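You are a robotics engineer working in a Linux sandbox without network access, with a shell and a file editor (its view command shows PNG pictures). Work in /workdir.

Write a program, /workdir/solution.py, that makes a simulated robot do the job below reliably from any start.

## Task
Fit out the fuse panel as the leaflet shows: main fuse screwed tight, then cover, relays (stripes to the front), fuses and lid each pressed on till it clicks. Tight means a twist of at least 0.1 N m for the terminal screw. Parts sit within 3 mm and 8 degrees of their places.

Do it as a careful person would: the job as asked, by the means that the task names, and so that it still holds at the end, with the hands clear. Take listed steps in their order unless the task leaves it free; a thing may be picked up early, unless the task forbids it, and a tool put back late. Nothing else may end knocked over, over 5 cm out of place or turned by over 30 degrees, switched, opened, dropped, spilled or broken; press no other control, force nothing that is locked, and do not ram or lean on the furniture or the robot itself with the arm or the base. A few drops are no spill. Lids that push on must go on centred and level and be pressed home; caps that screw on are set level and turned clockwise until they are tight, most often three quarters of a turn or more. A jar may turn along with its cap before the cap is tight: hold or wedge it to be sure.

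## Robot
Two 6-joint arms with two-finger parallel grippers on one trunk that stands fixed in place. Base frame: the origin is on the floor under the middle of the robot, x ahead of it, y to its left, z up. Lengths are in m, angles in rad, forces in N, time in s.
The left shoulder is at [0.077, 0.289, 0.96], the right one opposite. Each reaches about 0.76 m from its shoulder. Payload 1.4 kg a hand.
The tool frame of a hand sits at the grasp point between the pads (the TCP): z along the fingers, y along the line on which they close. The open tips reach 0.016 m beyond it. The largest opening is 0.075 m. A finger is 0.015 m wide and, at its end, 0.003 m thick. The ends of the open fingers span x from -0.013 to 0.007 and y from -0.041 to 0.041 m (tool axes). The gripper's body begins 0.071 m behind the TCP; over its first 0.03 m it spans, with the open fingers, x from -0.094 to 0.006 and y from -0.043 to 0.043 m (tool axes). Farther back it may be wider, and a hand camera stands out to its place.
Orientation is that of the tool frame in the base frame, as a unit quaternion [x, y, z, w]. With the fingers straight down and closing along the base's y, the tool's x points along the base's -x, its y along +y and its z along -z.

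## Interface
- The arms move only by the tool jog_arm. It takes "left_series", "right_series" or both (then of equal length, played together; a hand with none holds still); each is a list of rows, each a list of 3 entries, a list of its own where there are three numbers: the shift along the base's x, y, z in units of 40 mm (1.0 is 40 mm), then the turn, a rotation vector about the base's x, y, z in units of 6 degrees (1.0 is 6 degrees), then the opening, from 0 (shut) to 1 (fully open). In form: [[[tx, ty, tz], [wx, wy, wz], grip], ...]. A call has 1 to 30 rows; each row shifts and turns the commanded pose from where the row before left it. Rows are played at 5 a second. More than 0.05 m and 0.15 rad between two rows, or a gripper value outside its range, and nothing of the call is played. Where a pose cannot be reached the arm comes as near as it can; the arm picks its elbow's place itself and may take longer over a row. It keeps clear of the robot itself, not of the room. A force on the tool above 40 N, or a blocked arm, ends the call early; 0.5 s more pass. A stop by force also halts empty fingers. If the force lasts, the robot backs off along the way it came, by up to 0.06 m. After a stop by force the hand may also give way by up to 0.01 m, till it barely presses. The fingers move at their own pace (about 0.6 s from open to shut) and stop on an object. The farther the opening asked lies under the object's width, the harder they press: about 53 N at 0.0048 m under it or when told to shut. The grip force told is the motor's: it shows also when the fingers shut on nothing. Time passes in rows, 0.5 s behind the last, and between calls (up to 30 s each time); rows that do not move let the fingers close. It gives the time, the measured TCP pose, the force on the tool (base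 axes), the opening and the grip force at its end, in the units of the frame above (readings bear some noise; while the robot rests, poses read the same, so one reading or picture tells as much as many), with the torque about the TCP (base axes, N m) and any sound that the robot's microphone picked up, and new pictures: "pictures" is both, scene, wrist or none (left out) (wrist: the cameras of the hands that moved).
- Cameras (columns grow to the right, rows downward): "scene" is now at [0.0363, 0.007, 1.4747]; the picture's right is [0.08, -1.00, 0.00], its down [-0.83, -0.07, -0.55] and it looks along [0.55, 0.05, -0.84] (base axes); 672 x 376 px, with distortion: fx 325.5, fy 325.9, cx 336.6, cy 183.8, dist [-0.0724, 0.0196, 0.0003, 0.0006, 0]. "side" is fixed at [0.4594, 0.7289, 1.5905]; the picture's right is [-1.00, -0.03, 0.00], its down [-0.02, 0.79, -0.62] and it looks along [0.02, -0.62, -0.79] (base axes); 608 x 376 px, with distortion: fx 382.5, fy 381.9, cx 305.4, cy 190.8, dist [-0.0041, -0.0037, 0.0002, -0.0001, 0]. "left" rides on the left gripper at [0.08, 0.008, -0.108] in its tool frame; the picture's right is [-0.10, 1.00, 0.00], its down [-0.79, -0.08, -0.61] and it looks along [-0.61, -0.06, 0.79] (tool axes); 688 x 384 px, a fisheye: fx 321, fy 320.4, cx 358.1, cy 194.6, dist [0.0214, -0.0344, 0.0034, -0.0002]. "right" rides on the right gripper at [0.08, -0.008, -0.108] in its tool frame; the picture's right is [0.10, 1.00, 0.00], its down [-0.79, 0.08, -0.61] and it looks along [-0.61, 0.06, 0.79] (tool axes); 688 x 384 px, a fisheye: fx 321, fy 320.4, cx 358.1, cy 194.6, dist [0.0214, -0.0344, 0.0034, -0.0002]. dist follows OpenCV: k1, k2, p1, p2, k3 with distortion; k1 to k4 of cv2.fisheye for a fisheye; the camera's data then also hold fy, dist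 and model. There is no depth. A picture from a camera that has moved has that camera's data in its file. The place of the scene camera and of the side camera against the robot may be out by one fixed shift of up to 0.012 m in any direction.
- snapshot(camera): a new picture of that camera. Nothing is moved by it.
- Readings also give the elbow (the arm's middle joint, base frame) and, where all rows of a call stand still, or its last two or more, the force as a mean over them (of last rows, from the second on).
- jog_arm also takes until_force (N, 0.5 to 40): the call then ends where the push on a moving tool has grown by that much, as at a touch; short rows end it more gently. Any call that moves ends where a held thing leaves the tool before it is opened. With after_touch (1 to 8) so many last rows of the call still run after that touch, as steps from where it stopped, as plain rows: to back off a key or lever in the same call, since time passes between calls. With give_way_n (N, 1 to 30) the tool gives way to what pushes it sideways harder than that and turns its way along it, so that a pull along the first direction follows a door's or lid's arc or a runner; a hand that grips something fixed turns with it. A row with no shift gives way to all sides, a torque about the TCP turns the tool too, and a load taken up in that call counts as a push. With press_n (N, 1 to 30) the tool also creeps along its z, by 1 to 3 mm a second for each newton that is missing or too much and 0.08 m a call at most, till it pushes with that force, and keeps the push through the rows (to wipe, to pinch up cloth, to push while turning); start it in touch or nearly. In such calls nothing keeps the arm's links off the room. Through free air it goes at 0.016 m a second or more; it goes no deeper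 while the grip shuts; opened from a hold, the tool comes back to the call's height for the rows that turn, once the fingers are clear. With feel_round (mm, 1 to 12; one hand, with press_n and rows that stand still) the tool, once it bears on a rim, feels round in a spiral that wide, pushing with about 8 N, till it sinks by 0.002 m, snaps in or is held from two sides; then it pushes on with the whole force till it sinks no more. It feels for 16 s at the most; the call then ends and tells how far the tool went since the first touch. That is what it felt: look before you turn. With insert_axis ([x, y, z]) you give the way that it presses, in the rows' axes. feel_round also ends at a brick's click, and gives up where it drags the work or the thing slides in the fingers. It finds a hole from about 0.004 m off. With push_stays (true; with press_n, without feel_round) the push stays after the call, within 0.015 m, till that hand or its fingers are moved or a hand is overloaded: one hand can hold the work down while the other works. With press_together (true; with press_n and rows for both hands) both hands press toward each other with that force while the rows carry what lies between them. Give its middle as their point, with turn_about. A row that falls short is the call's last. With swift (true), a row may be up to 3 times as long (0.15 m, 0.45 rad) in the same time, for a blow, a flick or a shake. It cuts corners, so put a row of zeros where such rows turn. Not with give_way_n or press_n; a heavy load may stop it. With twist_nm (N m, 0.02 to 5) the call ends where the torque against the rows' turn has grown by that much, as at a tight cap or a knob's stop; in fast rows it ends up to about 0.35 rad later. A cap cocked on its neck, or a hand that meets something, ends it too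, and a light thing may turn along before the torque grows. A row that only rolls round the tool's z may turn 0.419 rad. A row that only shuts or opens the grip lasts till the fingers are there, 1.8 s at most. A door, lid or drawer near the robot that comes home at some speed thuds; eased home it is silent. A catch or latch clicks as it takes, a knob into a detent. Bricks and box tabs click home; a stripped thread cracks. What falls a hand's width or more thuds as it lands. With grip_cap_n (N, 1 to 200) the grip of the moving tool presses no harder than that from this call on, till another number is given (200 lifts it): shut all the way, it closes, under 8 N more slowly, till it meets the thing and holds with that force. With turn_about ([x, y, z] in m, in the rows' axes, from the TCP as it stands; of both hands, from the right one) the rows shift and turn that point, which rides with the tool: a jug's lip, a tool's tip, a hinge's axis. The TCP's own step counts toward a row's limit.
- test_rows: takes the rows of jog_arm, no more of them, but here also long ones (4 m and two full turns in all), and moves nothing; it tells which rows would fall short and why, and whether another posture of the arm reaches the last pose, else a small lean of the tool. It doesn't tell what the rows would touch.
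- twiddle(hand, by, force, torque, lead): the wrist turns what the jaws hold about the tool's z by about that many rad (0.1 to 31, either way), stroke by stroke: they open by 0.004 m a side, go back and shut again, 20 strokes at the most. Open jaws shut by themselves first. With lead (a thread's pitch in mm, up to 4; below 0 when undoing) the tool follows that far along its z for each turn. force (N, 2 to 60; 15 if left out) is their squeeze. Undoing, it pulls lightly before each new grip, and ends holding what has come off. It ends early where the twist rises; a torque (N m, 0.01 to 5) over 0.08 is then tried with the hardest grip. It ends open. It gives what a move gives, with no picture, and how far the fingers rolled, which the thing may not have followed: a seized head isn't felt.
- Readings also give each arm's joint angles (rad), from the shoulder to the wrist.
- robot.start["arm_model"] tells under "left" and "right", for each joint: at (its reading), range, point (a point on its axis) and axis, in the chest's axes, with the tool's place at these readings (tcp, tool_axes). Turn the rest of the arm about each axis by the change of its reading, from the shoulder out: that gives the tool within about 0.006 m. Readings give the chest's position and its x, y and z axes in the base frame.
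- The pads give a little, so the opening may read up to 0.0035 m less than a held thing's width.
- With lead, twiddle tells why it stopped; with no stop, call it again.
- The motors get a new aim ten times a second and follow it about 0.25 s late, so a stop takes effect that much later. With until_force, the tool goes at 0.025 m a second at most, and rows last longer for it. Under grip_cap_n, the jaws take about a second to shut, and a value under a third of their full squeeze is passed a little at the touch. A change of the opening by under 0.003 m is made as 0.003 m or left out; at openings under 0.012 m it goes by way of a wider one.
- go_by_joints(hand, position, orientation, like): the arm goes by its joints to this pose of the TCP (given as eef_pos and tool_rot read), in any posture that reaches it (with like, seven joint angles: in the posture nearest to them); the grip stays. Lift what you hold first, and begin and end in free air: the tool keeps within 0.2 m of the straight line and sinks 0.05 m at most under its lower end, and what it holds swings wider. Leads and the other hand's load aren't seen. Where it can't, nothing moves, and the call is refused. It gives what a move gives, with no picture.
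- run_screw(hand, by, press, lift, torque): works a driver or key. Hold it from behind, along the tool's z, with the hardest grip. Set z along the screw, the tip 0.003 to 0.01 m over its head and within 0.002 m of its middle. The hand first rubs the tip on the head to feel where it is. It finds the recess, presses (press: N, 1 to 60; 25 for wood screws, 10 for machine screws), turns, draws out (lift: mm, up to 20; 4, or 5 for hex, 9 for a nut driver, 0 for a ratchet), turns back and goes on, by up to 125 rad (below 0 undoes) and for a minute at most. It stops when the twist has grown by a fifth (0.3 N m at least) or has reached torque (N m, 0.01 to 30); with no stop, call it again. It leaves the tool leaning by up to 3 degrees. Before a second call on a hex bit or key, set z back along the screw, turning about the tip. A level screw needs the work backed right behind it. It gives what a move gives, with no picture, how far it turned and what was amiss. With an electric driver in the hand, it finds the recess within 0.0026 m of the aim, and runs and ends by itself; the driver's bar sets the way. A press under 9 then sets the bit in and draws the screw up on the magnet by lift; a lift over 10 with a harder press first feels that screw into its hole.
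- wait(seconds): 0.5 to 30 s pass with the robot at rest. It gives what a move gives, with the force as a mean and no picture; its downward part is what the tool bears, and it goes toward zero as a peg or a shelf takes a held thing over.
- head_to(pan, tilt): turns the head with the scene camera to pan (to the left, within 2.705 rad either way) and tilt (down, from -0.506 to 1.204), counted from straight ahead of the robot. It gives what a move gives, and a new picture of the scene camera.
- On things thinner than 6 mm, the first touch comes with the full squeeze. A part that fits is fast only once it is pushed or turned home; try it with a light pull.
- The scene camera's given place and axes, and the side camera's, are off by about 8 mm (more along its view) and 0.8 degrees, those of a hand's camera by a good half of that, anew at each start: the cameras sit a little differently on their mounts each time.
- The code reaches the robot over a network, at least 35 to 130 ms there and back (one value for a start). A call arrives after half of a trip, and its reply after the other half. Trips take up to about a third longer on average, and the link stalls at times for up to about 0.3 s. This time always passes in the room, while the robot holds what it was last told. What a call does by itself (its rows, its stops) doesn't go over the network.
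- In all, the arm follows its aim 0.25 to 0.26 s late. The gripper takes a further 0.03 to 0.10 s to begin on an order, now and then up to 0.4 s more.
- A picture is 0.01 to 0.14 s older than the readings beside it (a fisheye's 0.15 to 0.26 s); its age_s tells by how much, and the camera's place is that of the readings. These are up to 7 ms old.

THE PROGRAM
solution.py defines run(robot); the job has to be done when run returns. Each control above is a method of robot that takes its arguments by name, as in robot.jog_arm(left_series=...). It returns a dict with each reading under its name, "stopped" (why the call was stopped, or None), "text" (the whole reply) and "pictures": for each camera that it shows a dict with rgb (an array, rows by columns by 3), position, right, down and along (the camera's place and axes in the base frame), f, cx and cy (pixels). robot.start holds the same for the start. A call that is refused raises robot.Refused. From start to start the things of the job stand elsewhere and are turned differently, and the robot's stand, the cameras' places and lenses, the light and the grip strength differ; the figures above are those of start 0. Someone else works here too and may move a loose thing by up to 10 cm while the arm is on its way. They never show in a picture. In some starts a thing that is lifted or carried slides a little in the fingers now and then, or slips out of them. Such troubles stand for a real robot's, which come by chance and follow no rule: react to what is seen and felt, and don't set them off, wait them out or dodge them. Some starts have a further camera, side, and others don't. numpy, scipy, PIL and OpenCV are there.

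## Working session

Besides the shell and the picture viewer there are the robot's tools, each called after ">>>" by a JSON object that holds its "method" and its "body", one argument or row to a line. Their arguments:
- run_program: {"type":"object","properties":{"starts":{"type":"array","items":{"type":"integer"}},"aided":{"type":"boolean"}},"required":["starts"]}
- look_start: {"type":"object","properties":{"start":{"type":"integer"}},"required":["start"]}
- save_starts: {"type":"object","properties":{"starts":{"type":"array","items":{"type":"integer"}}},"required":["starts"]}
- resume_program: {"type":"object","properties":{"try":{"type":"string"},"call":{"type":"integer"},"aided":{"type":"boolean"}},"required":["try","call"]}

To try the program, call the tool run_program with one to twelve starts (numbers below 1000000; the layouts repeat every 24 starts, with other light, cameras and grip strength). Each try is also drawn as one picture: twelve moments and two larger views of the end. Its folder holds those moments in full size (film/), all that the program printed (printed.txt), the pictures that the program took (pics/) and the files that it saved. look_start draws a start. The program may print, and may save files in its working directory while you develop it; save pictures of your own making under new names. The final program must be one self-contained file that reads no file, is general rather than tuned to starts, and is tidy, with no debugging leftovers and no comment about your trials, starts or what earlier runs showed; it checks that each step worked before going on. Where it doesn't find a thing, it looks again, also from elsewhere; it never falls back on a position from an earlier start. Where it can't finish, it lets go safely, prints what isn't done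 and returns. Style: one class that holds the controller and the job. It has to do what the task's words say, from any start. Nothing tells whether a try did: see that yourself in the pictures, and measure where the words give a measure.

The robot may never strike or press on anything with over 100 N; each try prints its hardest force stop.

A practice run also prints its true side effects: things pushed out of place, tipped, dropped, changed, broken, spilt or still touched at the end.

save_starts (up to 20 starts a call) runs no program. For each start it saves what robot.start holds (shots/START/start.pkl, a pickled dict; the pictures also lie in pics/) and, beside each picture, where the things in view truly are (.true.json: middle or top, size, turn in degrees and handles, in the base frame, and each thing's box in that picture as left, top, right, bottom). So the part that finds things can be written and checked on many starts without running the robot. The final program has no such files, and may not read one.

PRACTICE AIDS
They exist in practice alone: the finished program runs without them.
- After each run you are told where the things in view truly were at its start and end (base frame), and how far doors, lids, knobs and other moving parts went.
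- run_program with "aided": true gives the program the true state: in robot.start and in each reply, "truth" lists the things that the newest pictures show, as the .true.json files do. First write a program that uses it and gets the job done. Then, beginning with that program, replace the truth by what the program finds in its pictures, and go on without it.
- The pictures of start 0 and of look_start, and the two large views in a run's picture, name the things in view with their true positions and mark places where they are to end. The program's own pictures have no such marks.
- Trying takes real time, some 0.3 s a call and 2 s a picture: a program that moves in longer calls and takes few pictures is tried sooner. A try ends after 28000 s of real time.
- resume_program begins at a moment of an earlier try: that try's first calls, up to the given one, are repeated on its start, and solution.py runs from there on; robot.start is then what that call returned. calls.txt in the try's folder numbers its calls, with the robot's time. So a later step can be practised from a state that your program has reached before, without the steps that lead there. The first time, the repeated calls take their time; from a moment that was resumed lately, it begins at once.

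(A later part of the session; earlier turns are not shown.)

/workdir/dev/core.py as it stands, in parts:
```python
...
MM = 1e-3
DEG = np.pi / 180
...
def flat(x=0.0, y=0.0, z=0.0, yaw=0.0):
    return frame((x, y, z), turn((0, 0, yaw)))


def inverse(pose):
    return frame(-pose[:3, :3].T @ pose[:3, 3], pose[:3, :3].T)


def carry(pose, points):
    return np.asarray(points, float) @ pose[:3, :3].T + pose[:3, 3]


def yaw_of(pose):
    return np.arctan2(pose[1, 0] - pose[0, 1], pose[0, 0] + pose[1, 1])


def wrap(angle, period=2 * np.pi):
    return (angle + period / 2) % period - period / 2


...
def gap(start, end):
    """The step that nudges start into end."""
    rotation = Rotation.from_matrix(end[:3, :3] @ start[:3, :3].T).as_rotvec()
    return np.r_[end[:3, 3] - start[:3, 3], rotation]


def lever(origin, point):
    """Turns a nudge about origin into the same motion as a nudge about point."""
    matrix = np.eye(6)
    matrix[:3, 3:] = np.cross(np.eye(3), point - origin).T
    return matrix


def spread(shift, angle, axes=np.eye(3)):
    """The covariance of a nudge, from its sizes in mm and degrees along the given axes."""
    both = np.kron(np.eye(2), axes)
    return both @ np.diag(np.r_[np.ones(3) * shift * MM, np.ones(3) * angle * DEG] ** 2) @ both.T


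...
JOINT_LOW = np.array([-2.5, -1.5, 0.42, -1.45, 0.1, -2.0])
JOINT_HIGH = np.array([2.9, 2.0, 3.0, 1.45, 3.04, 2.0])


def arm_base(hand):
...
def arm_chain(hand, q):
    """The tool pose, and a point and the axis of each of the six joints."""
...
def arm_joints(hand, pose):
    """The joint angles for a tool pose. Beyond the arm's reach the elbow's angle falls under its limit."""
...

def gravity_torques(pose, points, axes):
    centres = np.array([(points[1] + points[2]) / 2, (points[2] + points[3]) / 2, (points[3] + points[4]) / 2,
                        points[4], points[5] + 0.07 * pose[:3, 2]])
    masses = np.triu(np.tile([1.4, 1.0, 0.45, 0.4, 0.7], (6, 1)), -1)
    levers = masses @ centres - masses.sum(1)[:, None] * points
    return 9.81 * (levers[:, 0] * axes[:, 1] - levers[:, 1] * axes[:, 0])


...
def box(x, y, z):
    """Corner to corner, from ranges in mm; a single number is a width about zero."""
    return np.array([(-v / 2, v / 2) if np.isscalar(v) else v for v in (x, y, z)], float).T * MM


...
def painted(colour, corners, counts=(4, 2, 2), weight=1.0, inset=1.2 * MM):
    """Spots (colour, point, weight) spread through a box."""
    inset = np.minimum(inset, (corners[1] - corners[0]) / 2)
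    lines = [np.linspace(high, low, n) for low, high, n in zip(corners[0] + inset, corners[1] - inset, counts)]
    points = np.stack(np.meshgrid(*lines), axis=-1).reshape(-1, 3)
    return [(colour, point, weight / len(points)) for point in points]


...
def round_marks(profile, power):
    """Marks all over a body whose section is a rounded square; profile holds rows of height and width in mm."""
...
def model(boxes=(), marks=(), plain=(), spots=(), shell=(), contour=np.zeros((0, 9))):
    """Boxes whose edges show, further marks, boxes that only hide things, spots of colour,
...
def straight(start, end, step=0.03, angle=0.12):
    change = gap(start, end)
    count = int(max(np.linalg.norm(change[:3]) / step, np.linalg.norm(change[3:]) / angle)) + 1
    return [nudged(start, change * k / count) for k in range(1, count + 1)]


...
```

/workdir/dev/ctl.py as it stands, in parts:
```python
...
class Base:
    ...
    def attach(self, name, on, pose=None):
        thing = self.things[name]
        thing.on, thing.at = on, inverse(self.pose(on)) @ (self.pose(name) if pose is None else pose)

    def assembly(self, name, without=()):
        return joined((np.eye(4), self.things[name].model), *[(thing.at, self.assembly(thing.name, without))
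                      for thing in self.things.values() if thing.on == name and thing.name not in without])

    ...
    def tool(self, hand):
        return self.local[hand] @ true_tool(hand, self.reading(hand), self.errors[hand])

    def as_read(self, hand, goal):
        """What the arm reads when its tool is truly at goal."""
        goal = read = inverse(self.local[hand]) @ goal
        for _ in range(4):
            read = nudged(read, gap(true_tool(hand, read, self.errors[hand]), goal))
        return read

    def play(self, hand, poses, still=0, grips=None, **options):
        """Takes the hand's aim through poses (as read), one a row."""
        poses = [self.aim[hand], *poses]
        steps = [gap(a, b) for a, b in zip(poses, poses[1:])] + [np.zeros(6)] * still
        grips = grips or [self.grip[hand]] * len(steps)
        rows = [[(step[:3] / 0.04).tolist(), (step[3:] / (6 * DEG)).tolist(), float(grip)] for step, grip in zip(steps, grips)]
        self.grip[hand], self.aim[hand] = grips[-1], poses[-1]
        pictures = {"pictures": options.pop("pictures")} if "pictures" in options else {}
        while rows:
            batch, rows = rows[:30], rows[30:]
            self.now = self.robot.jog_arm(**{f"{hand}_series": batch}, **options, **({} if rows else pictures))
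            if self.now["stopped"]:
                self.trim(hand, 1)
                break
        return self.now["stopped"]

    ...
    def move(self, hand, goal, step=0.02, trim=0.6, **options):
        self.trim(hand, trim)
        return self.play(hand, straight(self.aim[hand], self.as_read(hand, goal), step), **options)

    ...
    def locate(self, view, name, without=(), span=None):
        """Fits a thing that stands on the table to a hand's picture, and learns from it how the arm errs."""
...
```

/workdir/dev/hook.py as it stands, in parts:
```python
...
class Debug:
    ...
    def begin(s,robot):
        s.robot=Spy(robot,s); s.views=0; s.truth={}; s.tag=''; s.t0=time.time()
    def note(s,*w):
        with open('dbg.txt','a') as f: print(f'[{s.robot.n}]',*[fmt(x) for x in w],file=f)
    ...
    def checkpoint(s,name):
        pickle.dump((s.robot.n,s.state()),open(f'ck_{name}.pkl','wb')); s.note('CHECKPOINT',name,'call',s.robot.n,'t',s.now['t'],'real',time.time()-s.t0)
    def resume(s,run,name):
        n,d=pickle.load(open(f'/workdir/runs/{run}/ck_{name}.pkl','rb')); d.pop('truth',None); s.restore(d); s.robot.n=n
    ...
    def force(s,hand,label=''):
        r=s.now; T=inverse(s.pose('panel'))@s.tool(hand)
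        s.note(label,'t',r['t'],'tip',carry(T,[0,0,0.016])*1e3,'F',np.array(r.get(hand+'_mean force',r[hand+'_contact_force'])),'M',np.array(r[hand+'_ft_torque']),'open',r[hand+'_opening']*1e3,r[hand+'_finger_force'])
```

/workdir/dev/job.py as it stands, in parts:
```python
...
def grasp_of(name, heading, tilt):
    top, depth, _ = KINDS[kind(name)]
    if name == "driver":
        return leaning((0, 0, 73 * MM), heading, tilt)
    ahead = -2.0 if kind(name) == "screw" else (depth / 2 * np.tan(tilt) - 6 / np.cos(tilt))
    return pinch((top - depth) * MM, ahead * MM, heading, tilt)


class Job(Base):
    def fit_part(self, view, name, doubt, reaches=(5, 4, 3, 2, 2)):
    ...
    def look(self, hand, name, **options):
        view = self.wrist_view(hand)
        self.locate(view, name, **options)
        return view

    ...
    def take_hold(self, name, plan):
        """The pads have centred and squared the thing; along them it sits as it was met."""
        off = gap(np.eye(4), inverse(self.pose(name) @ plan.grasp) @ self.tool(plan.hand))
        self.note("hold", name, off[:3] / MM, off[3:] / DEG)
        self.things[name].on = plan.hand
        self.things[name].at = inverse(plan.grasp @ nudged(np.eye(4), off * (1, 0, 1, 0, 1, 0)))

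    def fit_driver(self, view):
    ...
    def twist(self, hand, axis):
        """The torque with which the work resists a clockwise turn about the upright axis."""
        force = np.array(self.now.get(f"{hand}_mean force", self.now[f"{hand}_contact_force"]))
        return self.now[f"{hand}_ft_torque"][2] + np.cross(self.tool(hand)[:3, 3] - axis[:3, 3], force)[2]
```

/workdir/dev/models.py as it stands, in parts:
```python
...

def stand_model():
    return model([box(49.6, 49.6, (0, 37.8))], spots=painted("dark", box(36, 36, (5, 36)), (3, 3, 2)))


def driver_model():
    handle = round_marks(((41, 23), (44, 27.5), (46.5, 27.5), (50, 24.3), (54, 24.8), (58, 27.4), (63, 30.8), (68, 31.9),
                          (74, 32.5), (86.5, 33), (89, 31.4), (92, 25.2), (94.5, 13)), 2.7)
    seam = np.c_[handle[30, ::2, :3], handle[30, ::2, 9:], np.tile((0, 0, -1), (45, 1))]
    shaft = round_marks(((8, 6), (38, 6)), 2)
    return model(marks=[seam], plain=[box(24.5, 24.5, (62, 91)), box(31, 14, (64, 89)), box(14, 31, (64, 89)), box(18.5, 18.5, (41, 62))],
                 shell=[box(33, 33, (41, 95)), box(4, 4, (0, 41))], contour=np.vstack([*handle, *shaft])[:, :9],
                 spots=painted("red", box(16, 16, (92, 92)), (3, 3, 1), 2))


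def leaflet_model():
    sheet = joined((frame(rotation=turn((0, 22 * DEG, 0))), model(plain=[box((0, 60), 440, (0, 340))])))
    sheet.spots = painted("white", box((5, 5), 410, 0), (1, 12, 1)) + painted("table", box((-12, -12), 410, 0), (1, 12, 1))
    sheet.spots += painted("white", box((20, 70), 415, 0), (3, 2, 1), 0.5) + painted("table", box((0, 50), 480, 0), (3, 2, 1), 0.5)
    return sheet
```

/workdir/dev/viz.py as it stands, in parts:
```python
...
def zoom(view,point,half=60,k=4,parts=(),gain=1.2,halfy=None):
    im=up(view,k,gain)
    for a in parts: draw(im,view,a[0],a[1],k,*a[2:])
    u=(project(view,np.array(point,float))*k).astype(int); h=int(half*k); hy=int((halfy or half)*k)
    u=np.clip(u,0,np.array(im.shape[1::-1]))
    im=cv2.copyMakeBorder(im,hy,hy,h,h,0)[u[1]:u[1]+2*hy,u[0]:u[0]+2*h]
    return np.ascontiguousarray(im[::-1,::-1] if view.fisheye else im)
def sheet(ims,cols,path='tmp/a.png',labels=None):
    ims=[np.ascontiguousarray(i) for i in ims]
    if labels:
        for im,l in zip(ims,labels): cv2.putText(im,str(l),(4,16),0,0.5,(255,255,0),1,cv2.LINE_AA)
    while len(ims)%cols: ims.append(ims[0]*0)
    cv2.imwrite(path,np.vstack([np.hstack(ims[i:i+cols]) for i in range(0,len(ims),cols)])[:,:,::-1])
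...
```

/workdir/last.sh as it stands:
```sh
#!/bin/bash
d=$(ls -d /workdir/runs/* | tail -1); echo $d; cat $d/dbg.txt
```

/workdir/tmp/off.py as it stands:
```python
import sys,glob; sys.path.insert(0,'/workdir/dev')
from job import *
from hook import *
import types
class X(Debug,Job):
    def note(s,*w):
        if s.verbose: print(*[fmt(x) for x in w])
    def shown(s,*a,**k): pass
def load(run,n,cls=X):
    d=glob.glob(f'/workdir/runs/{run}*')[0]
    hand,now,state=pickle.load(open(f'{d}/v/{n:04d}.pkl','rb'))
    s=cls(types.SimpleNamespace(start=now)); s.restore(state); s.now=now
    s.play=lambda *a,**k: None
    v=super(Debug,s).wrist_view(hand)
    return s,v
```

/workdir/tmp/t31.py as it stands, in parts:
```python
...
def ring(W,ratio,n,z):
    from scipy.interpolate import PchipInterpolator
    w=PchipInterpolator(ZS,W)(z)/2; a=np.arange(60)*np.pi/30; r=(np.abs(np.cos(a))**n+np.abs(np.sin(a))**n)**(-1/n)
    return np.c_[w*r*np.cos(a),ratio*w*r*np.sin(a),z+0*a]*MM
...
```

```bash
cd /workdir/dev; python - <<'E'
m=open('models.py').read()
old=m[m.index('def stand_model'):m.index('def leaflet_model')]
new='''def stand_model():
    return model([box(47.8, 47.8, (0, 39.6))], spots=painted("dark", box(36, 36, (5, 36)), (3, 3, 2)))


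def driver_model():
    handle = round_marks(((43, 23), (45.5, 26.5), (48, 26.5), (51.3, 23.4), (55, 23.9), (59, 26.4), (63.8, 29.7), (68.6, 30.8),
                          (74.4, 31.4), (86.5, 31.8), (89, 30.3), (91.8, 24.3), (94.5, 12)), 2.7)
    shaft = round_marks(((1.5, 3.4), (4, 5.9), (40, 5.9)), 2)
    seams = [np.c_[ring[:, :3], ring[:, 9:], np.tile((0, 0, -1), (len(ring), 1))] for ring in (handle[29, ::2], shaft[9, ::5])]
    cores = [box(24, 24, (63, 91)), box(30, 13, (66, 89)), box(13, 30, (66, 89)), box(18, 18, (43, 63)), box(4.1, 4.1, (4, 43))]
    return model(marks=seams, plain=cores, shell=[box(32, 32, (43, 95)), box(2, 2, (0, 4))],
                 contour=np.vstack([*handle, *shaft])[:, :9], spots=painted("red", box(16, 16, (92, 92)), (3, 3, 1), 2))


'''
open('models.py','w').write(m.replace(old,new))
c=open('core.py').read()
c=c.replace('''def gravity_torques''','''def pushing(hand, read, point, force):
    """The aim at which the soft arm, held at the pose read, pushes on point (in the tool's axes) with force."""
    q = arm_joints(hand, read)
    pose, points, axes = arm_chain(hand, q)
    torques = (axes * np.cross(carry(pose, point) - points, force)).sum(1)
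    return arm_chain(hand, q + torques / STIFFNESS)[0] @ inverse(pose) @ read


def gravity_torques''')
c=c.replace('''JOINT_HIGH = np.array([2.9, 2.0, 3.0, 1.45, 3.04, 2.0])
''','''JOINT_HIGH = np.array([2.9, 2.0, 3.0, 1.45, 3.04, 2.0])
STIFFNESS = np.array([300.0, 330.0, 300.0, 22.0, 18.0, 18.0])
''')
open('core.py','w').write(c)
E
cd ../tmp; cat > t33.py <<'E'
from off import *
import os
ims=[]
s,v=load('020',104); s.locate(v,'stand',without=['driver']); s.fit_driver(v)
for n in (104,107,109,111):
    s2,v=load('020',n); s2.things['stand'].at=s.things['stand'].at; s2.errors=s.errors; s2.doubt=s.doubt; s2.things['driver'].at=s.things['driver'].at; s=s2
    s.locate(v,'stand'); S=s.pose('stand')
    if n==107: s.fit_driver(v)
    g=gap(np.eye(4),s.things['driver'].at); print(g[:3]*1e3,g[3:]/DEG)
    ims.append(zoom(v,S[:3,3]+(0,0,.06),60,2.5,[(s.assembly('stand'),S)],halfy=110,gain=1.8))
plan=SimpleNamespace(hand='right',grasp=grasp_of('driver',np.round((-15*DEG-yaw_of(s.pose('driver')))/(np.pi/2))*np.pi/2,45*DEG))
s.take_hold('driver',plan); at=s.things['driver'].at
pickle.dump(at,open('drv_at.pkl','wb'))
for run,n in(('020',115),('020',119),('020',121),('021',138),('021',152)):
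    s,v=load(run,n); s.things['driver'].at=at
    T=s.tool('right'); D=s.pose('driver'); over=lever(T[:3,3],D[:3,3]); ax=flat(yaw=np.arctan2(T[1,2],T[0,2]))[:3,:3]
    fit=s.fit_part(v,'driver',over@spread(np.array([.4,.5,1]),np.array([.3,3,.3]),ax)@over.T); print('   tip shift (heading frame)',ax.T@gap(D,fit.pose)[:3]*1e3)
    if n in(119,152): ims.append(zoom(v,D[:3,3]+(0,0,.045),60,2.5,[(s.things['driver'].model,fit.pose)],halfy=110,gain=1.8))
sheet(ims,6,'a.png')
E
python t33.py
```

```text
locate stand 0.69 91 [-2.01  0.79  1.21] [-0.02 -0.04  0.41]
fit driver 0.63 47 [-1.07  0.32 -0.75] [-0.46  0.20  7.26]
fit driver 0.70 57 [-1.20  0.64 -0.93] [ -0.64   0.42 -23.79]
fit driver 0.49 41 [-1.12  0.78  0.01] [-0.05  0.16 21.81]
locate stand 0.72 151 [ 0.50 -0.20 -0.46] [-0.02  0.15  0.27]
[-1.36 -0.05  5.57] [-0.72  0.24  6.21]
locate stand 0.63 107 [-0.15 -0.37 -2.74] [-0.09  0.18 -0.43]
fit driver 0.82 80 [ 0.12 -0.79 -0.61] [-0.43 -0.76  7.18]
fit driver 0.76 75 [-0.28 -0.70 -0.55] [ -0.57  -0.55 -21.99]
fit driver 0.76 75 [ 0.40 -0.68 -0.65] [-0.23 -0.86 35.60]
[-1.15 -0.83  4.97] [-1.10 -0.50 13.39]
locate stand 0.61 146 [ 0.21 -0.57 -0.60] [-0.18  0.04  0.92]
[-1.15 -0.83  4.97] [-1.10 -0.50 13.39]
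locate stand 0.58 147 [ 0.37 -0.15 -0.06] [-0.17 -0.01  0.39]
[-1.15 -0.83  4.97] [-1.10 -0.50 13.39]
hold driver [-3.48  0.31  4.68] [-0.55  0.81 -0.91]
fit driver 0.68 84 [-0.29 -0.26  0.26] [ 0.02  0.30 -0.02]
   tip shift (heading frame) [0.30 0.25 0.26]
fit driver 0.71 88 [-0.35 -0.23  0.25] [-0.00  0.29 -0.01]
   tip shift (heading frame) [0.35 0.23 0.26]
fit driver 0.72 89 [-0.44 -0.24  0.26] [ 0.02  0.38 -0.01]
   tip shift (heading frame) [0.43 0.24 0.27]
fit driver 0.67 83 [ 0.04 -0.23  0.21] [-0.01 -0.01 -0.01]
   tip shift (heading frame) [-0.05  0.23  0.21]
fit driver 0.77 92 [ 5.20 -0.52  0.34] [-0.15 -4.03 -0.00]
   tip shift (heading frame) [-5.20  0.49  0.24]
```

View /workdir/tmp/a.png

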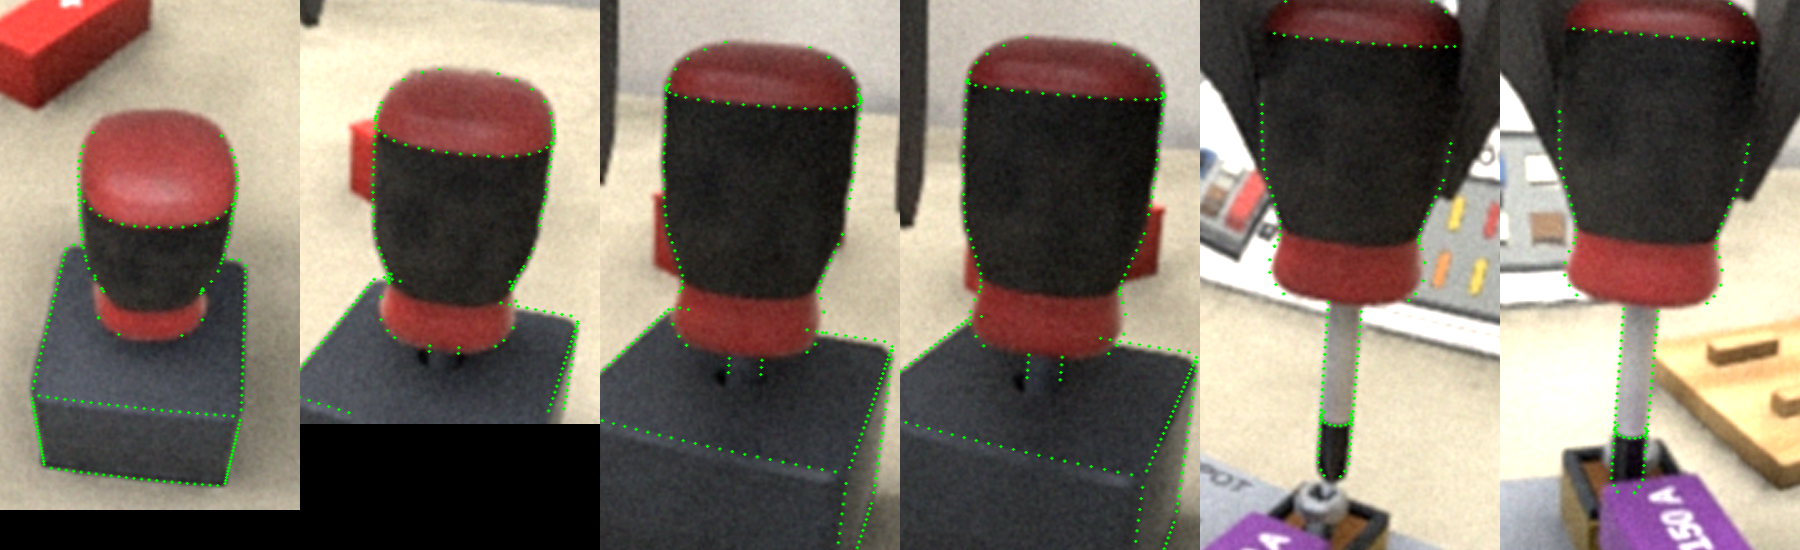

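```bash
cd /workdir; sed -i 's/box(47.8, 47.8, (0, 39.6))/box(47.8, 47.8, (0, 38.7))/' dev/models.py; cat > solution.py <<'E'
import sys; sys.path.insert(0,'/workdir/dev')
from job import *
from hook import *
class X(Debug,Job): pass
def run(robot):
    s=X(robot); s.begin(robot); s.resume('020_start16','driver_over')
    try:
        h='right'; P=s.pose('panel'); name='driver'; s.things[name].at=pickle.load(open('/workdir/tmp/drv_at.pkl','rb'))
        axis=P@flat(0.0254,-0.113,0.0253); off=np.zeros(2)
        def goal(z,yaw): return axis@flat(off[0],off[1],z*MM,yaw*DEG-s.heading)@inverse(s.things[name].at)
        def aim(z,yaw,f=0): return pushing(h,s.as_read(h,goal(z,yaw)),s.things[name].at[:3,3],(0,0,-f))
        def say(label):
            D=inverse(axis)@s.pose(name); r=s.now
            sc=[(t['yaw'],t['foot_top_z'][1],t['tilt']) for t in s.last_truth if 'terminal screw' in t['name'] and t['centre'][2]>0.775]
            s.note(label,r['t'],'tip',D[:3,3]/MM,'yaw',wrap(yaw_of(D)+s.heading)/DEG,'lean',D[:2,2]/DEG,'F',np.array(r.get(h+'_mean force',r[h+'_contact_force'])),'tw',s.twist(h,axis),sc)
        def see():
            v=s.look(h,'panel'); T=s.tool(h); over=lever(T[:3,3],s.pose(name)[:3,3]); ax=flat(yaw=np.arctan2(T[1,2],T[0,2]))[:3,:3]
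            fit=s.fit_part(v,name,over@spread(np.array([.3,.5,1]),np.array([.3,3,.3]),ax)@over.T); s.attach(name,h,fit.pose)
        def ease(a,b,n): return a+(b-a)*(0.5*np.arange(1,n+1)/n+0.25*(1-np.cos(np.pi*np.arange(1,n+1)/n)))
        s.move(h,goal(5,70),5*MM,trim=1); see(); say('over')
        s.move(h,goal(2.5,70),5*MM,trim=0.7); see(); say('over')
        A,B=70,-24; top=0
        s.play(h,[aim(-1,A),aim(-4,A)],1); say('down')
        s.play(h,[aim(-4,y,1) for y in ease(A,B,14)]); say('turned')
        for k in range(19):
            top-=0.25; n=(12,9,7,6)[min(k//4,3)]
            rows=[aim(top+4.5,B)]+[aim(top+4.5,y) for y in ease(B,A,n)]+[aim(top+2,A),aim(top-4,A)]
            turn_=[aim(top-4,y,1) for y in ease(A,B,n+1)]
            if k%4==0:
                s.play(h,rows,swift=True); say(f'down {n}'); s.play(h,turn_,swift=True)
            else: s.play(h,rows+turn_,swift=True)
            say(f'stroke {k} n={n}')
            if k%6==5: see()
        s.top=top
        s.checkpoint('stroked')
    except Exception: s.note(traceback.format_exc()); raise
E
```

```text
(no output)
```

>>> {"method": "resume_program", "body": {
  "try": "020_start16",
  "call": 123,
  "aided": true
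}}

```text
start 16: the program ran to its end; ended at 288 s after 33 calls; force stops 0; side effects: fuse driver is still touched; picture: runs/022_start16/film.png
truly, at the start (base frame, m): main fuse middle [0.581, -0.187, 0.763], turned -81.0 degrees; green fuse middle [0.44, 0.332, 0.771], turned -91.0 degrees; yellow fuse middle [0.393, 0.369, 0.771], turned -91.0 degrees; red fuse middle [0.391, 0.261, 0.771], turned -91.0 degrees; orange fuse middle [0.439, 0.296, 0.771], turned -91.0 degrees; blue fuse middle [0.392, 0.333, 0.771], turned -91.0 degrees; orange fuse middle [0.441, 0.368, 0.771], turned -91.0 degrees; yellow fuse middle [0.439, 0.26, 0.771], turned -91.0 degrees; green fuse middle [0.391, 0.297, 0.771], turned -91.0 degrees; blue relay middle [0.372, -0.259, 0.773], turned -172.0 degrees; white relay middle [0.312, -0.206, 0.773], turned -82.0 degrees; white relay middle [0.363, -0.199, 0.773], turned -82.0 degrees; brown relay middle [0.32, -0.266, 0.773], turned 8.0 degrees; terminal screw middle [0.611, -0.241, 0.76], turned -81.0 degrees; terminal cover middle [0.571, -0.374, 0.755], turned 52.0 degrees; fuse panel lid middle [0.555, 0.327, 0.772], turned -95.0 degrees
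truly, at the end (base frame, m): main fuse middle [0.465, -0.103, 0.787], turned -90.0 degrees; green fuse middle [0.44, 0.332, 0.771], turned -91.0 degrees; yellow fuse middle [0.393, 0.369, 0.771], turned -91.0 degrees; red fuse middle [0.391, 0.261, 0.771], turned -91.0 degrees; orange fuse middle [0.439, 0.296, 0.771], turned -91.0 degrees; blue fuse middle [0.392, 0.333, 0.771], turned -91.0 degrees; orange fuse middle [0.441, 0.368, 0.771], turned -91.0 degrees; yellow fuse middle [0.439, 0.26, 0.771], turned -91.0 degrees; green fuse middle [0.391, 0.297, 0.771], turned -91.0 degrees; blue relay middle [0.372, -0.259, 0.773], turned -172.0 degrees; white relay middle [0.312, -0.206, 0.773], turned -82.0 degrees; white relay middle [0.363, -0.199, 0.773], turned -82.0 degrees; brown relay middle [0.32, -0.266, 0.773], turned 8.0 degrees; terminal screw middle [0.568, -0.248, 0.76], turned -81.0 degrees; terminal screw middle [0.491, -0.103, 0.782], turned -114.0 degrees; terminal cover middle [0.571, -0.374, 0.755], turned 52.0 degrees
```

```bash
cd /workdir; ./last.sh
```

```text
/workdir/runs/022_start16
[125] locate panel 0.70 293 [-1.41  1.88  1.04] [ 0.11  0.08 -0.01]
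[125] fit driver 0.71 88 [-0.34 -0.26  0.26] [-0.01  0.29 -0.02]
[125] over 186.90 tip [-0.83  0.39  5.26] yaw 70.37 lean [-0.22 -0.38] F [-1.13 -0.44 -1.15] tw 0.0055 [(-133.0, 0.795, 0)]
[127] locate panel 0.71 307 [-1.19  1.56  0.98] [0.07 0.07 0.05]
[127] fit driver 0.67 83 [-0.18  0.01  0.01] [ 0.03  0.17 -0.01]
[127] over 188.70 tip [-0.43  0.19  2.88] yaw 69.94 lean [-0.07  0.09] F [-0.71 -0.42 -0.38] tw 0.0433 [(-133.0, 0.795, 0)]
[128] down 190.10 tip [ 0.89  0.47 -1.56] yaw 69.73 lean [-0.16  0.10] F [-0.50 -0.20  1.90] tw 0.0124 [(-133.0, 0.795, 0)]
[129] turned 193.50 tip [ 1.12 -0.40 -2.91] yaw -24.06 lean [-0.26  0.58] F [-0.40 -2.30 -0.40] tw 0.0453 [(156.0, 0.795, 0)]
[130] down 12 197.10 tip [ 0.83 -0.30 -2.54] yaw 69.61 lean [-0.19  0.15] F [ 0.40  0.00 -0.10] tw -0.0021 [(156.0, 0.795, 0)]
[131] stroke 0 n=12 200.40 tip [ 1.25 -0.73 -3.51] yaw -24.06 lean [0.09 0.51] F [-2.20 -1.70 -0.50] tw 0.0329 [(66.0, 0.795, 0)]
[132] stroke 1 n=12 206.60 tip [ 1.32 -0.69 -3.31] yaw -24.03 lean [-0.23  0.22] F [-0.80 -2.30 -1.20] tw -0.0068 [(-24.0, 0.795, 0)]
[133] stroke 2 n=12 213.00 tip [ 1.45 -0.73 -3.80] yaw -23.92 lean [-0.08  0.23] F [-0.90 -2.50  0.40] tw -0.0191 [(-114.0, 0.794, 0)]
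[134] stroke 3 n=12 219.20 tip [ 1.44 -0.46 -3.94] yaw -24.07 lean [-0.07  0.29] F [-1.10 -1.90 -1.90] tw -0.0155 [(156.0, 0.794, 0)]
[135] down 9 222.30 tip [ 0.76  0.03 -3.03] yaw 69.67 lean [-0.31  0.12] F [-1.80 -0.10  0.30] tw -0.0103 [(156.0, 0.794, 0)]
[136] stroke 4 n=9 224.90 tip [ 1.76 -0.70 -4.27] yaw -24.24 lean [-0.34  0.40] F [-0.90 -1.70  1.20] tw 0.0464 [(66.0, 0.794, 0)]
[137] stroke 5 n=9 230.00 tip [ 1.79 -0.73 -4.37] yaw -24.09 lean [-0.27  0.08] F [-1.00 -2.30 -2.50] tw -0.0086 [(-24.0, 0.794, 0)]
[138] locate panel 0.70 52 [-0.47  0.66  0.09] [0.07 0.03 0.04]
[138] fit driver 0.71 86 [ 0.50  0.11 -0.32] [ 0.07 -0.36 -0.00]
[139] stroke 6 n=9 235.90 tip [ 1.20 -0.37 -4.06] yaw -23.84 lean [-0.04  0.31] F [-1.70 -1.70 -0.10] tw 0.0247 [(-114.0, 0.793, 0)]
[140] stroke 7 n=9 240.90 tip [ 1.36 -0.40 -4.06] yaw -23.71 lean [-0.36  0.06] F [ 0.90 -0.10  0.40] tw 0.0320 [(156.0, 0.793, 0)]
[141] down 7 243.60 tip [ 0.34  0.82 -4.31] yaw 69.72 lean [-0.43 -0.08] F [-2.50 -1.50  1.10] tw -0.0078 [(156.0, 0.793, 0)]
[142] stroke 8 n=7 245.70 tip [ 1.38 -0.67 -4.81] yaw -23.59 lean [-0.30  0.35] F [-2.40 -1.30  2.20] tw 0.0251 [(66.0, 0.793, 0)]
[143] stroke 9 n=7 249.90 tip [ 1.41 -0.33 -4.53] yaw -23.80 lean [-0.31  0.26] F [ 0.40 -1.60 -1.30] tw 0.0610 [(-24.0, 0.793, 0)]
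[144] stroke 10 n=7 254.20 tip [ 1.90 -0.59 -5.04] yaw -24.05 lean [-0.55  0.32] F [-3.10 -1.20  1.30] tw 0.0036 [(-114.0, 0.792, 0)]
[145] stroke 11 n=7 258.40 tip [ 1.88 -0.50 -5.08] yaw -23.99 lean [-0.27  0.42] F [ 0.20 -2.20 -0.40] tw 0.0556 [(156.0, 0.792, 0)]
[146] locate panel 0.61 47 [-0.47  0.91 -0.10] [0.09 0.02 0.03]
[146] fit driver 0.70 84 [ 1.24  0.02 -0.32] [-0.02 -0.96  0.01]
[147] down 6 261.70 tip [ 0.24  1.14 -5.21] yaw 69.78 lean [-0.22 -0.03] F [-0.40 -1.00  3.30] tw -0.0396 [(156.0, 0.792, 0)]
[148] stroke 12 n=6 263.70 tip [ 1.30 -0.65 -5.50] yaw -23.53 lean [-0.35  0.31] F [-1.80 -2.30 -0.10] tw 0.0608 [(66.0, 0.792, 0)]
[149] stroke 13 n=6 267.50 tip [ 1.43 -0.57 -5.93] yaw -23.92 lean [-0.27  0.62] F [-1.40 -1.70  0.80] tw 0.0258 [(-24.0, 0.792, 0)]
[150] stroke 14 n=6 271.30 tip [ 2.08 -0.63 -6.05] yaw -23.72 lean [-0.31  0.47] F [-1.50 -1.40  3.60] tw 0.0363 [(-116.0, 0.791, 0)]
[151] stroke 15 n=6 275.10 tip [ 3.15 -1.62 -5.47] yaw -23.92 lean [-0.63  0.70] F [-1.60 -2.20  2.40] tw 0.0179 [(164.0, 0.791, 0)]
[152] down 6 277.50 tip [-0.10  2.12 -3.88] yaw 69.87 lean [ 0.13 -0.35] F [-2.30 -2.30  8.70] tw -0.0288 [(164.0, 0.791, 0)]
[153] stroke 16 n=6 279.50 tip [ 3.82 -1.85 -6.46] yaw -23.90 lean [-0.75  0.36] F [-3.30 -2.00  2.40] tw -0.0094 [(66.0, 0.791, 0)]
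[154] stroke 17 n=6 283.30 tip [ 1.49 -1.66 -6.92] yaw -23.54 lean [-0.08  0.88] F [-1.60 -1.60  3.10] tw 0.0243 [(-27.0, 0.791, 0)]
[155] locate panel 0.71 66 [ 0.16 -0.78 -0.07] [-0.01 -0.03 -0.04]
[155] fit driver 0.72 91 [ 5.40 -0.10 -0.36] [-0.14 -4.22  0.05]
[156] stroke 18 n=6 288.00 tip [ 2.60 -0.10 -7.93] yaw -23.78 lean [-0.37  0.43] F [-2.10 -0.50  4.20] tw -0.0280 [(-114.0, 0.79, 0)]
[156] CHECKPOINT stroked call 156 t 288.00 real 311.83
```

```bash
cd /workdir; python - <<'E'
t=open('solution.py').read()
t=t.replace("s.resume('020_start16','driver_over')","s.resume('022_start16','stroked')").replace("; s.things[name].at=pickle.load(open('/workdir/tmp/drv_at.pkl','rb'))","")
a=t.index("        s.move(h,goal(5,70)"); b=t.index("    except")
t=t[:a]+'''        A,B=70,-24; top=s.top; n=8
        for k in range(4):
            top=max(top-0.25,-5.6)
            s.play(h,[aim(top+4.5,B)]+[aim(top+4.5,y) for y in ease(B,A,n)]+[aim(top+2,A)],swift=True)
            if k in (0,3): see(); say('over')
            s.play(h,[aim(top-3,A),aim(top-3,A,3),aim(top-3,A,6)],1); say('down')
            if k<3:
                s.play(h,[aim(top-3,y,6) for y in ease(A,B,14)],twist_nm=0.12); say('turned')
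                if s.now['stopped']: break
            else:
                s.top=top; s.checkpoint('last')
                s.play(h,[aim(top-3,y,6) for y in ease(A,36,6)],2); say('turned')
                for y in np.arange(32,-25,-4):
                    s.play(h,[aim(top-3,y,6)],2); say(f'to {y}')
                    if 'crack' in s.now['text'] or s.twist(h,axis)>0.9: break
        see()
'''+t[b:]
open('solution.py','w').write(t)
E
```

```text
(no output)
```

>>> {"method": "resume_program", "body": {
  "try": "022_start16",
  "call": 156,
  "aided": true
}}

```text
start 16: the program ran to its end; ended at 337 s after 30 calls; force stops 0; side effects: fuse driver is still touched; picture: runs/023_start16/film.png
truly, at the start (base frame, m): main fuse middle [0.581, -0.187, 0.763], turned -81.0 degrees; green fuse middle [0.44, 0.332, 0.771], turned -91.0 degrees; yellow fuse middle [0.393, 0.369, 0.771], turned -91.0 degrees; red fuse middle [0.391, 0.261, 0.771], turned -91.0 degrees; orange fuse middle [0.439, 0.296, 0.771], turned -91.0 degrees; blue fuse middle [0.392, 0.333, 0.771], turned -91.0 degrees; orange fuse middle [0.441, 0.368, 0.771], turned -91.0 degrees; yellow fuse middle [0.439, 0.26, 0.771], turned -91.0 degrees; green fuse middle [0.391, 0.297, 0.771], turned -91.0 degrees; blue relay middle [0.372, -0.259, 0.773], turned -172.0 degrees; white relay middle [0.312, -0.206, 0.773], turned -82.0 degrees; white relay middle [0.363, -0.199, 0.773], turned -82.0 degrees; brown relay middle [0.32, -0.266, 0.773], turned 8.0 degrees; terminal screw middle [0.611, -0.241, 0.76], turned -81.0 degrees; terminal cover middle [0.571, -0.374, 0.755], turned 52.0 degrees; fuse panel lid middle [0.555, 0.327, 0.772], turned -95.0 degrees
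truly, at the end (base frame, m): main fuse middle [0.465, -0.103, 0.787], turned -90.0 degrees; green fuse middle [0.44, 0.332, 0.771], turned -91.0 degrees; yellow fuse middle [0.393, 0.369, 0.771], turned -91.0 degrees; red fuse middle [0.391, 0.261, 0.771], turned -91.0 degrees; orange fuse middle [0.439, 0.296, 0.771], turned -91.0 degrees; blue fuse middle [0.392, 0.333, 0.771], turned -91.0 degrees; orange fuse middle [0.441, 0.368, 0.771], turned -91.0 degrees; yellow fuse middle [0.439, 0.26, 0.771], turned -91.0 degrees; green fuse middle [0.391, 0.297, 0.771], turned -91.0 degrees; blue relay middle [0.372, -0.259, 0.773], turned -172.0 degrees; white relay middle [0.312, -0.206, 0.773], turned -82.0 degrees; white relay middle [0.363, -0.199, 0.773], turned -82.0 degrees; brown relay middle [0.32, -0.266, 0.773], turned 8.0 degrees; terminal screw middle [0.568, -0.248, 0.76], turned -81.0 degrees; terminal screw middle [0.49, -0.103, 0.782], turned -33.0 degrees; terminal cover middle [0.571, -0.374, 0.755], turned 52.0 degrees
```

```bash
cd /workdir; ./last.sh
```

```text
/workdir/runs/023_start16
[158] locate panel 0.66 287 [ 0.38 -0.06  0.41] [ 0.05 -0.06 -0.18]
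[158] fit driver 0.75 94 [ 2.27 -0.01 -0.04] [-0.06 -1.76  0.00]
[158] over 291.40 tip [-0.53 -3.53 -4.10] yaw 69.65 lean [0.89 1.90] F [-0.33 -0.07  0.19] tw -0.0287 [(-114.0, 0.79, 0)]
[159] down 293.00 tip [-0.77  1.48 -8.51] yaw 69.68 lean [ 0.38 -0.12] F [-1.50 -1.00  6.50] tw 0.0284 [(-115.0, 0.79, 0)]
[160] turned 296.40 tip [ 1.26 -0.26 -8.90] yaw -23.63 lean [-0.27  0.27] F [-1.90 -2.00  5.70] tw 0.0430 [(152.0, 0.79, 0)]
[162] down 300.40 tip [-0.24  1.59 -8.82] yaw 69.82 lean [ 0.28 -0.31] F [-1.60 -0.40  6.90] tw -0.0102 [(152.0, 0.79, 0)]
[163] turned 303.80 tip [ 0.98  0.29 -8.81] yaw -23.90 lean [-0.36  0.03] F [-0.30 -0.60  3.50] tw 0.0158 [(62.0, 0.79, 0)]
[165] down 307.80 tip [ 0.03  1.25 -8.84] yaw 69.93 lean [ 0.33 -0.21] F [-0.80 -1.10  5.50] tw 0.0224 [(62.0, 0.79, 0)]
[166] turned 311.10 tip [ 1.55 -0.18 -9.19] yaw -23.42 lean [-0.11  0.34] F [-0.70 -1.60  6.40] tw -0.0224 [(-32.0, 0.79, 0)]
[168] locate panel 0.61 245 [0.05 0.29 0.11] [-0.06 -0.04 -0.20]
[168] fit driver 0.71 86 [ 1.36 -0.00 -0.23] [-0.02 -1.03 -0.00]
[168] over 314.50 tip [ 1.67 -2.11 -5.02] yaw 69.67 lean [0.55 1.03] F [-1.37 -0.01 -0.39] tw 0.0365 [(-31.0, 0.79, 0)]
[169] down 316.10 tip [ 1.48  0.74 -7.01] yaw 69.72 lean [ 0.16 -0.17] F [-1.30 -2.30 12.80] tw 0.0092 [(-30.0, 0.79, 0)]
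[169] CHECKPOINT last call 169 t 316.10 real 105.14
[170] turned 318.30 tip [ 1.84  1.34 -7.76] yaw 35.90 lean [ 0.05 -0.30] F [-3.26 -2.60 10.42] tw 0.0169 [(-30.0, 0.79, 0)]
[171] to 32 319.40 tip [ 1.11  1.55 -8.51] yaw 32.10 lean [ 0.02 -0.10] F [-0.72 -0.20  6.02] tw -0.0280 [(-30.0, 0.79, 0)]
[172] to 28 320.60 tip [ 1.62  1.29 -8.98] yaw 28.51 lean [-0.08  0.04] F [-1.44 -0.79  6.40] tw 0.0206 [(-30.0, 0.79, 0)]
[173] to 24 321.80 tip [ 1.59  1.57 -9.20] yaw 24.15 lean [ 0.00 -0.31] F [-1.94 -1.13  7.67] tw -0.0010 [(-30.0, 0.79, 0)]
[174] to 20 323.00 tip [ 1.67  1.15 -8.99] yaw 20.51 lean [-0.36 -0.01] F [-1.20 -0.58  8.04] tw -0.0001 [(-30.0, 0.79, 0)]
[175] to 16 324.10 tip [ 1.85  1.61 -9.03] yaw 16.16 lean [-0.20 -0.24] F [-1.26 -0.76  4.26] tw 0.0281 [(-30.0, 0.79, 0)]
[176] to 12 325.30 tip [ 1.99  1.17 -8.95] yaw 12.35 lean [-0.10  0.05] F [-0.68 -0.82  4.24] tw -0.0046 [(-30.0, 0.79, 0)]
[177] to 8 326.50 tip [ 1.81  1.09 -8.92] yaw 8.14 lean [-0.41  0.08] F [-0.75 -0.76  4.16] tw 0.0261 [(-30.0, 0.79, 0)]
[178] to 4 327.60 tip [ 2.00  0.72 -8.91] yaw 4.19 lean [-0.20 -0.09] F [-2.22 -1.53  5.77] tw 0.0005 [(-30.0, 0.79, 0)]
[179] to 0 328.80 tip [ 2.60  0.12 -9.21] yaw 0.19 lean [-0.40  0.34] F [-2.65 -1.29  7.57] tw -0.0189 [(-30.0, 0.79, 0)]
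[180] to -4 330.00 tip [ 1.99  0.59 -8.70] yaw -3.70 lean [-0.23  0.07] F [-0.98 -0.33  6.98] tw 0.0378 [(-30.0, 0.79, 0)]
[181] to -8 331.10 tip [ 2.44 -0.08 -8.49] yaw -7.92 lean [-0.39  0.16] F [-0.89 -1.29  4.13] tw -0.0007 [(-30.0, 0.79, 0)]
[182] to -12 332.30 tip [ 2.30  0.11 -8.41] yaw -11.93 lean [-0.46  0.10] F [-1.35 -0.88  5.72] tw 0.0020 [(-30.0, 0.79, 0)]
[183] to -16 333.50 tip [ 2.12  0.18 -8.52] yaw -16.02 lean [-0.45  0.15] F [-1.10 -1.29  4.82] tw -0.0007 [(-30.0, 0.79, 0)]
[184] to -20 334.70 tip [ 2.08  0.21 -9.24] yaw -19.78 lean [-0.38  0.25] F [-0.85 -1.64  4.42] tw -0.0230 [(-29.0, 0.79, 0)]
[185] to -24 335.80 tip [ 2.36 -0.13 -9.23] yaw -23.87 lean [-0.28  0.18] F [-0.33 -1.54  3.21] tw -0.0122 [(-33.0, 0.79, 0)]
[186] locate panel 0.45 25 [-0.22  1.22 -0.52] [0.07 0.02 0.02]
[186] fit driver 0.73 86 [ 2.30 -0.02  0.04] [-0.04 -1.75  0.00]
```

```bash
cd /workdir; python - <<'E'
t=open('solution.py').read()
t=t.replace("s.resume('022_start16','stroked')","s.resume('023_start16','last')")
a=t.index("        A,B=70,-24"); b=t.index("    except")
t=t[:a]+'''        top=s.top; A,B=88,-24
        s.play(h,[aim(top+4.5,70),aim(top+4.5,79),aim(top+4.5,A),aim(top+2,A)]); see(); say('over')
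        s.play(h,[aim(top-3,A),aim(top-3,A,3),aim(top-3,A,6)],1); say('down')
        s.play(h,[aim(top-3,y,6) for y in (82,76,70)],2); say('turned')
        s.checkpoint('entered')
        for y in np.arange(65,-25,-5):
            s.play(h,[aim(top-3,y,6)],2); say(f'to {y}')
            if 'crack' in s.now['text'] or s.twist(h,axis)>0.8: break
        s.play(h,[aim(top-3,y+20,6)],2); say('back')
        see()
'''+t[b:]
open('solution.py','w').write(t)
E
```

```text
(no output)
```

>>> {"method": "resume_program", "body": {
  "try": "023_start16",
  "call": 169,
  "aided": true
}}

```text
start 16: the program crashed; ended at 316 s after 1 calls; force stops 0; side effects: fuse driver is still touched; picture: runs/024_start16/film.png
truly, at the start (base frame, m): main fuse middle [0.581, -0.187, 0.763], turned -81.0 degrees; green fuse middle [0.44, 0.332, 0.771], turned -91.0 degrees; yellow fuse middle [0.393, 0.369, 0.771], turned -91.0 degrees; red fuse middle [0.391, 0.261, 0.771], turned -91.0 degrees; orange fuse middle [0.439, 0.296, 0.771], turned -91.0 degrees; blue fuse middle [0.392, 0.333, 0.771], turned -91.0 degrees; orange fuse middle [0.441, 0.368, 0.771], turned -91.0 degrees; yellow fuse middle [0.439, 0.26, 0.771], turned -91.0 degrees; green fuse middle [0.391, 0.297, 0.771], turned -91.0 degrees; blue relay middle [0.372, -0.259, 0.773], turned -172.0 degrees; white relay middle [0.312, -0.206, 0.773], turned -82.0 degrees; white relay middle [0.363, -0.199, 0.773], turned -82.0 degrees; brown relay middle [0.32, -0.266, 0.773], turned 8.0 degrees; terminal screw middle [0.611, -0.241, 0.76], turned -81.0 degrees; terminal cover middle [0.571, -0.374, 0.755], turned 52.0 degrees; fuse panel lid middle [0.555, 0.327, 0.772], turned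 -95.0 degrees
truly, at the end (base frame, m): main fuse middle [0.465, -0.103, 0.787], turned -90.0 degrees; green fuse middle [0.44, 0.332, 0.771], turned -91.0 degrees; yellow fuse middle [0.393, 0.369, 0.771], turned -91.0 degrees; red fuse middle [0.391, 0.261, 0.771], turned -91.0 degrees; orange fuse middle [0.439, 0.296, 0.771], turned -91.0 degrees; blue fuse middle [0.392, 0.333, 0.771], turned -91.0 degrees; orange fuse middle [0.441, 0.368, 0.771], turned -91.0 degrees; yellow fuse middle [0.439, 0.26, 0.771], turned -91.0 degrees; green fuse middle [0.391, 0.297, 0.771], turned -91.0 degrees; blue relay middle [0.372, -0.259, 0.773], turned -172.0 degrees; white relay middle [0.312, -0.206, 0.773], turned -82.0 degrees; white relay middle [0.363, -0.199, 0.773], turned -82.0 degrees; brown relay middle [0.32, -0.266, 0.773], turned 8.0 degrees; terminal screw middle [0.491, -0.103, 0.782], turned -30.0 degrees; terminal cover middle [0.571, -0.374, 0.755], turned 52.0 degrees; fuse panel lid middle [0.555, 0.327, 0.772], turned -95.0 degrees
Traceback (most recent call last):
  File "solution.py", line 21, in run
    s.play(h,[aim(top+4.5,70),aim(top+4.5,79),aim(top+4.5,A),aim(top+2,A)]); see(); say('over')
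    ~~~~~~^^^^^^^^^^^^^^^^^^^^^^^^^^^^^^^^^^^^^^^^^^^^^^^^^^^^^^^^^^^^^^^^^
  File "/workdir/dev/ctl.py", line 99, in play
    self.now = self.robot.jog_arm(**{f"{hand}_series": batch}, **options, **({} if rows else pictures))
               ~~~~~~~~~~~~~~~~~~^^^^^^^^^^^^^^^^^^^^^^^^^^^^^^^^^^^^^^^^^^^^^^^^^^^^^^^^^^^^^^^^^^^^^^
  File "/workdir/dev/hook.py", line 9, in g
    r=f(**kw)
Refused: row 2 steps farther than a row can; nothing moved
```

```bash
cd /workdir; ./last.sh
```

```text
/workdir/runs/024_start16
[169] Traceback (most recent call last):
  File "solution.py", line 21, in run
    s.play(h,[aim(top+4.5,70),aim(top+4.5,79),aim(top+4.5,A),aim(top+2,A)]); see(); say('over')
    ~~~~~~^^^^^^^^^^^^^^^^^^^^^^^^^^^^^^^^^^^^^^^^^^^^^^^^^^^^^^^^^^^^^^^^^
  File "/workdir/dev/ctl.py", line 99, in play
    self.now = self.robot.jog_arm(**{f"{hand}_series": batch}, **options, **({} if rows else pictures))
               ~~~~~~~~~~~~~~~~~~^^^^^^^^^^^^^^^^^^^^^^^^^^^^^^^^^^^^^^^^^^^^^^^^^^^^^^^^^^^^^^^^^^^^^^
  File "/workdir/dev/hook.py", line 9, in g
    r=f(**kw)
           ~~~~~~~~~~~~^^
Refused: row 2 steps farther than a row can; nothing moved
```

```bash
cd /workdir; python - <<'E'
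t=open('dev/ctl.py').read()
old=t[t.index('    def play('):t.index('        pictures = {"pictures"')]
new='''    def play(self, hand, poses, still=0, **options):
        """Takes the hand's aim through poses (as read), one a row where a row can go that far."""
        path, pace = [self.aim[hand]], 3 if options.get("swift") else 1
        for pose in poses:
            path += straight(path[-1], pose, 0.048 * pace, 0.145 * pace)
        steps = [gap(a, b) for a, b in zip(path, path[1:])] + [np.zeros(6)] * still
        rows = [[(step[:3] / 0.04).tolist(), (step[3:] / (6 * DEG)).tolist(), self.grip[hand]] for step in steps]
        self.aim[hand] = path[-1]
'''
open('dev/ctl.py','w').write(t.replace(old,new))
E
```

```text
(no output)
```

>>> {"method": "resume_program", "body": {
  "try": "023_start16",
  "call": 169,
  "aided": true
}}

```text
start 16: the program ran to its end; ended at 345 s after 24 calls; force stops 0; side effects: fuse driver is still touched; picture: runs/025_start16/film.png
truly, at the start (base frame, m): main fuse middle [0.581, -0.187, 0.763], turned -81.0 degrees; green fuse middle [0.44, 0.332, 0.771], turned -91.0 degrees; yellow fuse middle [0.393, 0.369, 0.771], turned -91.0 degrees; red fuse middle [0.391, 0.261, 0.771], turned -91.0 degrees; orange fuse middle [0.439, 0.296, 0.771], turned -91.0 degrees; blue fuse middle [0.392, 0.333, 0.771], turned -91.0 degrees; orange fuse middle [0.441, 0.368, 0.771], turned -91.0 degrees; yellow fuse middle [0.439, 0.26, 0.771], turned -91.0 degrees; green fuse middle [0.391, 0.297, 0.771], turned -91.0 degrees; blue relay middle [0.372, -0.259, 0.773], turned -172.0 degrees; white relay middle [0.312, -0.206, 0.773], turned -82.0 degrees; white relay middle [0.363, -0.199, 0.773], turned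 -82.0 degrees; brown relay middle [0.32, -0.266, 0.773], turned 8.0 degrees; terminal screw middle [0.611, -0.241, 0.76], turned -81.0 degrees; terminal cover middle [0.571, -0.374, 0.755], turned 52.0 degrees; fuse panel lid middle [0.555, 0.327, 0.772], turned -95.0 degrees
truly, at the end (base frame, m): main fuse middle [0.465, -0.103, 0.787], turned -90.0 degrees; green fuse middle [0.44, 0.332, 0.771], turned -91.0 degrees; yellow fuse middle [0.393, 0.369, 0.771], turned -91.0 degrees; red fuse middle [0.391, 0.261, 0.771], turned -91.0 degrees; orange fuse middle [0.439, 0.296, 0.771], turned -91.0 degrees; blue fuse middle [0.392, 0.333, 0.771], turned -91.0 degrees; orange fuse middle [0.441, 0.368, 0.771], turned -91.0 degrees; yellow fuse middle [0.439, 0.26, 0.771], turned -91.0 degrees; green fuse middle [0.391, 0.297, 0.771], turned -91.0 degrees; blue relay middle [0.372, -0.259, 0.773], turned -172.0 degrees; white relay middle [0.312, -0.206, 0.773], turned -82.0 degrees; white relay middle [0.363, -0.199, 0.773], turned -82.0 degrees; brown relay middle [0.32, -0.266, 0.773], turned 8.0 degrees; terminal screw middle [0.568, -0.248, 0.76], turned -81.0 degrees; terminal screw middle [0.49, -0.103, 0.782], turned -101.0 degrees; terminal cover middle [0.571, -0.374, 0.755], turned 52.0 degrees
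```

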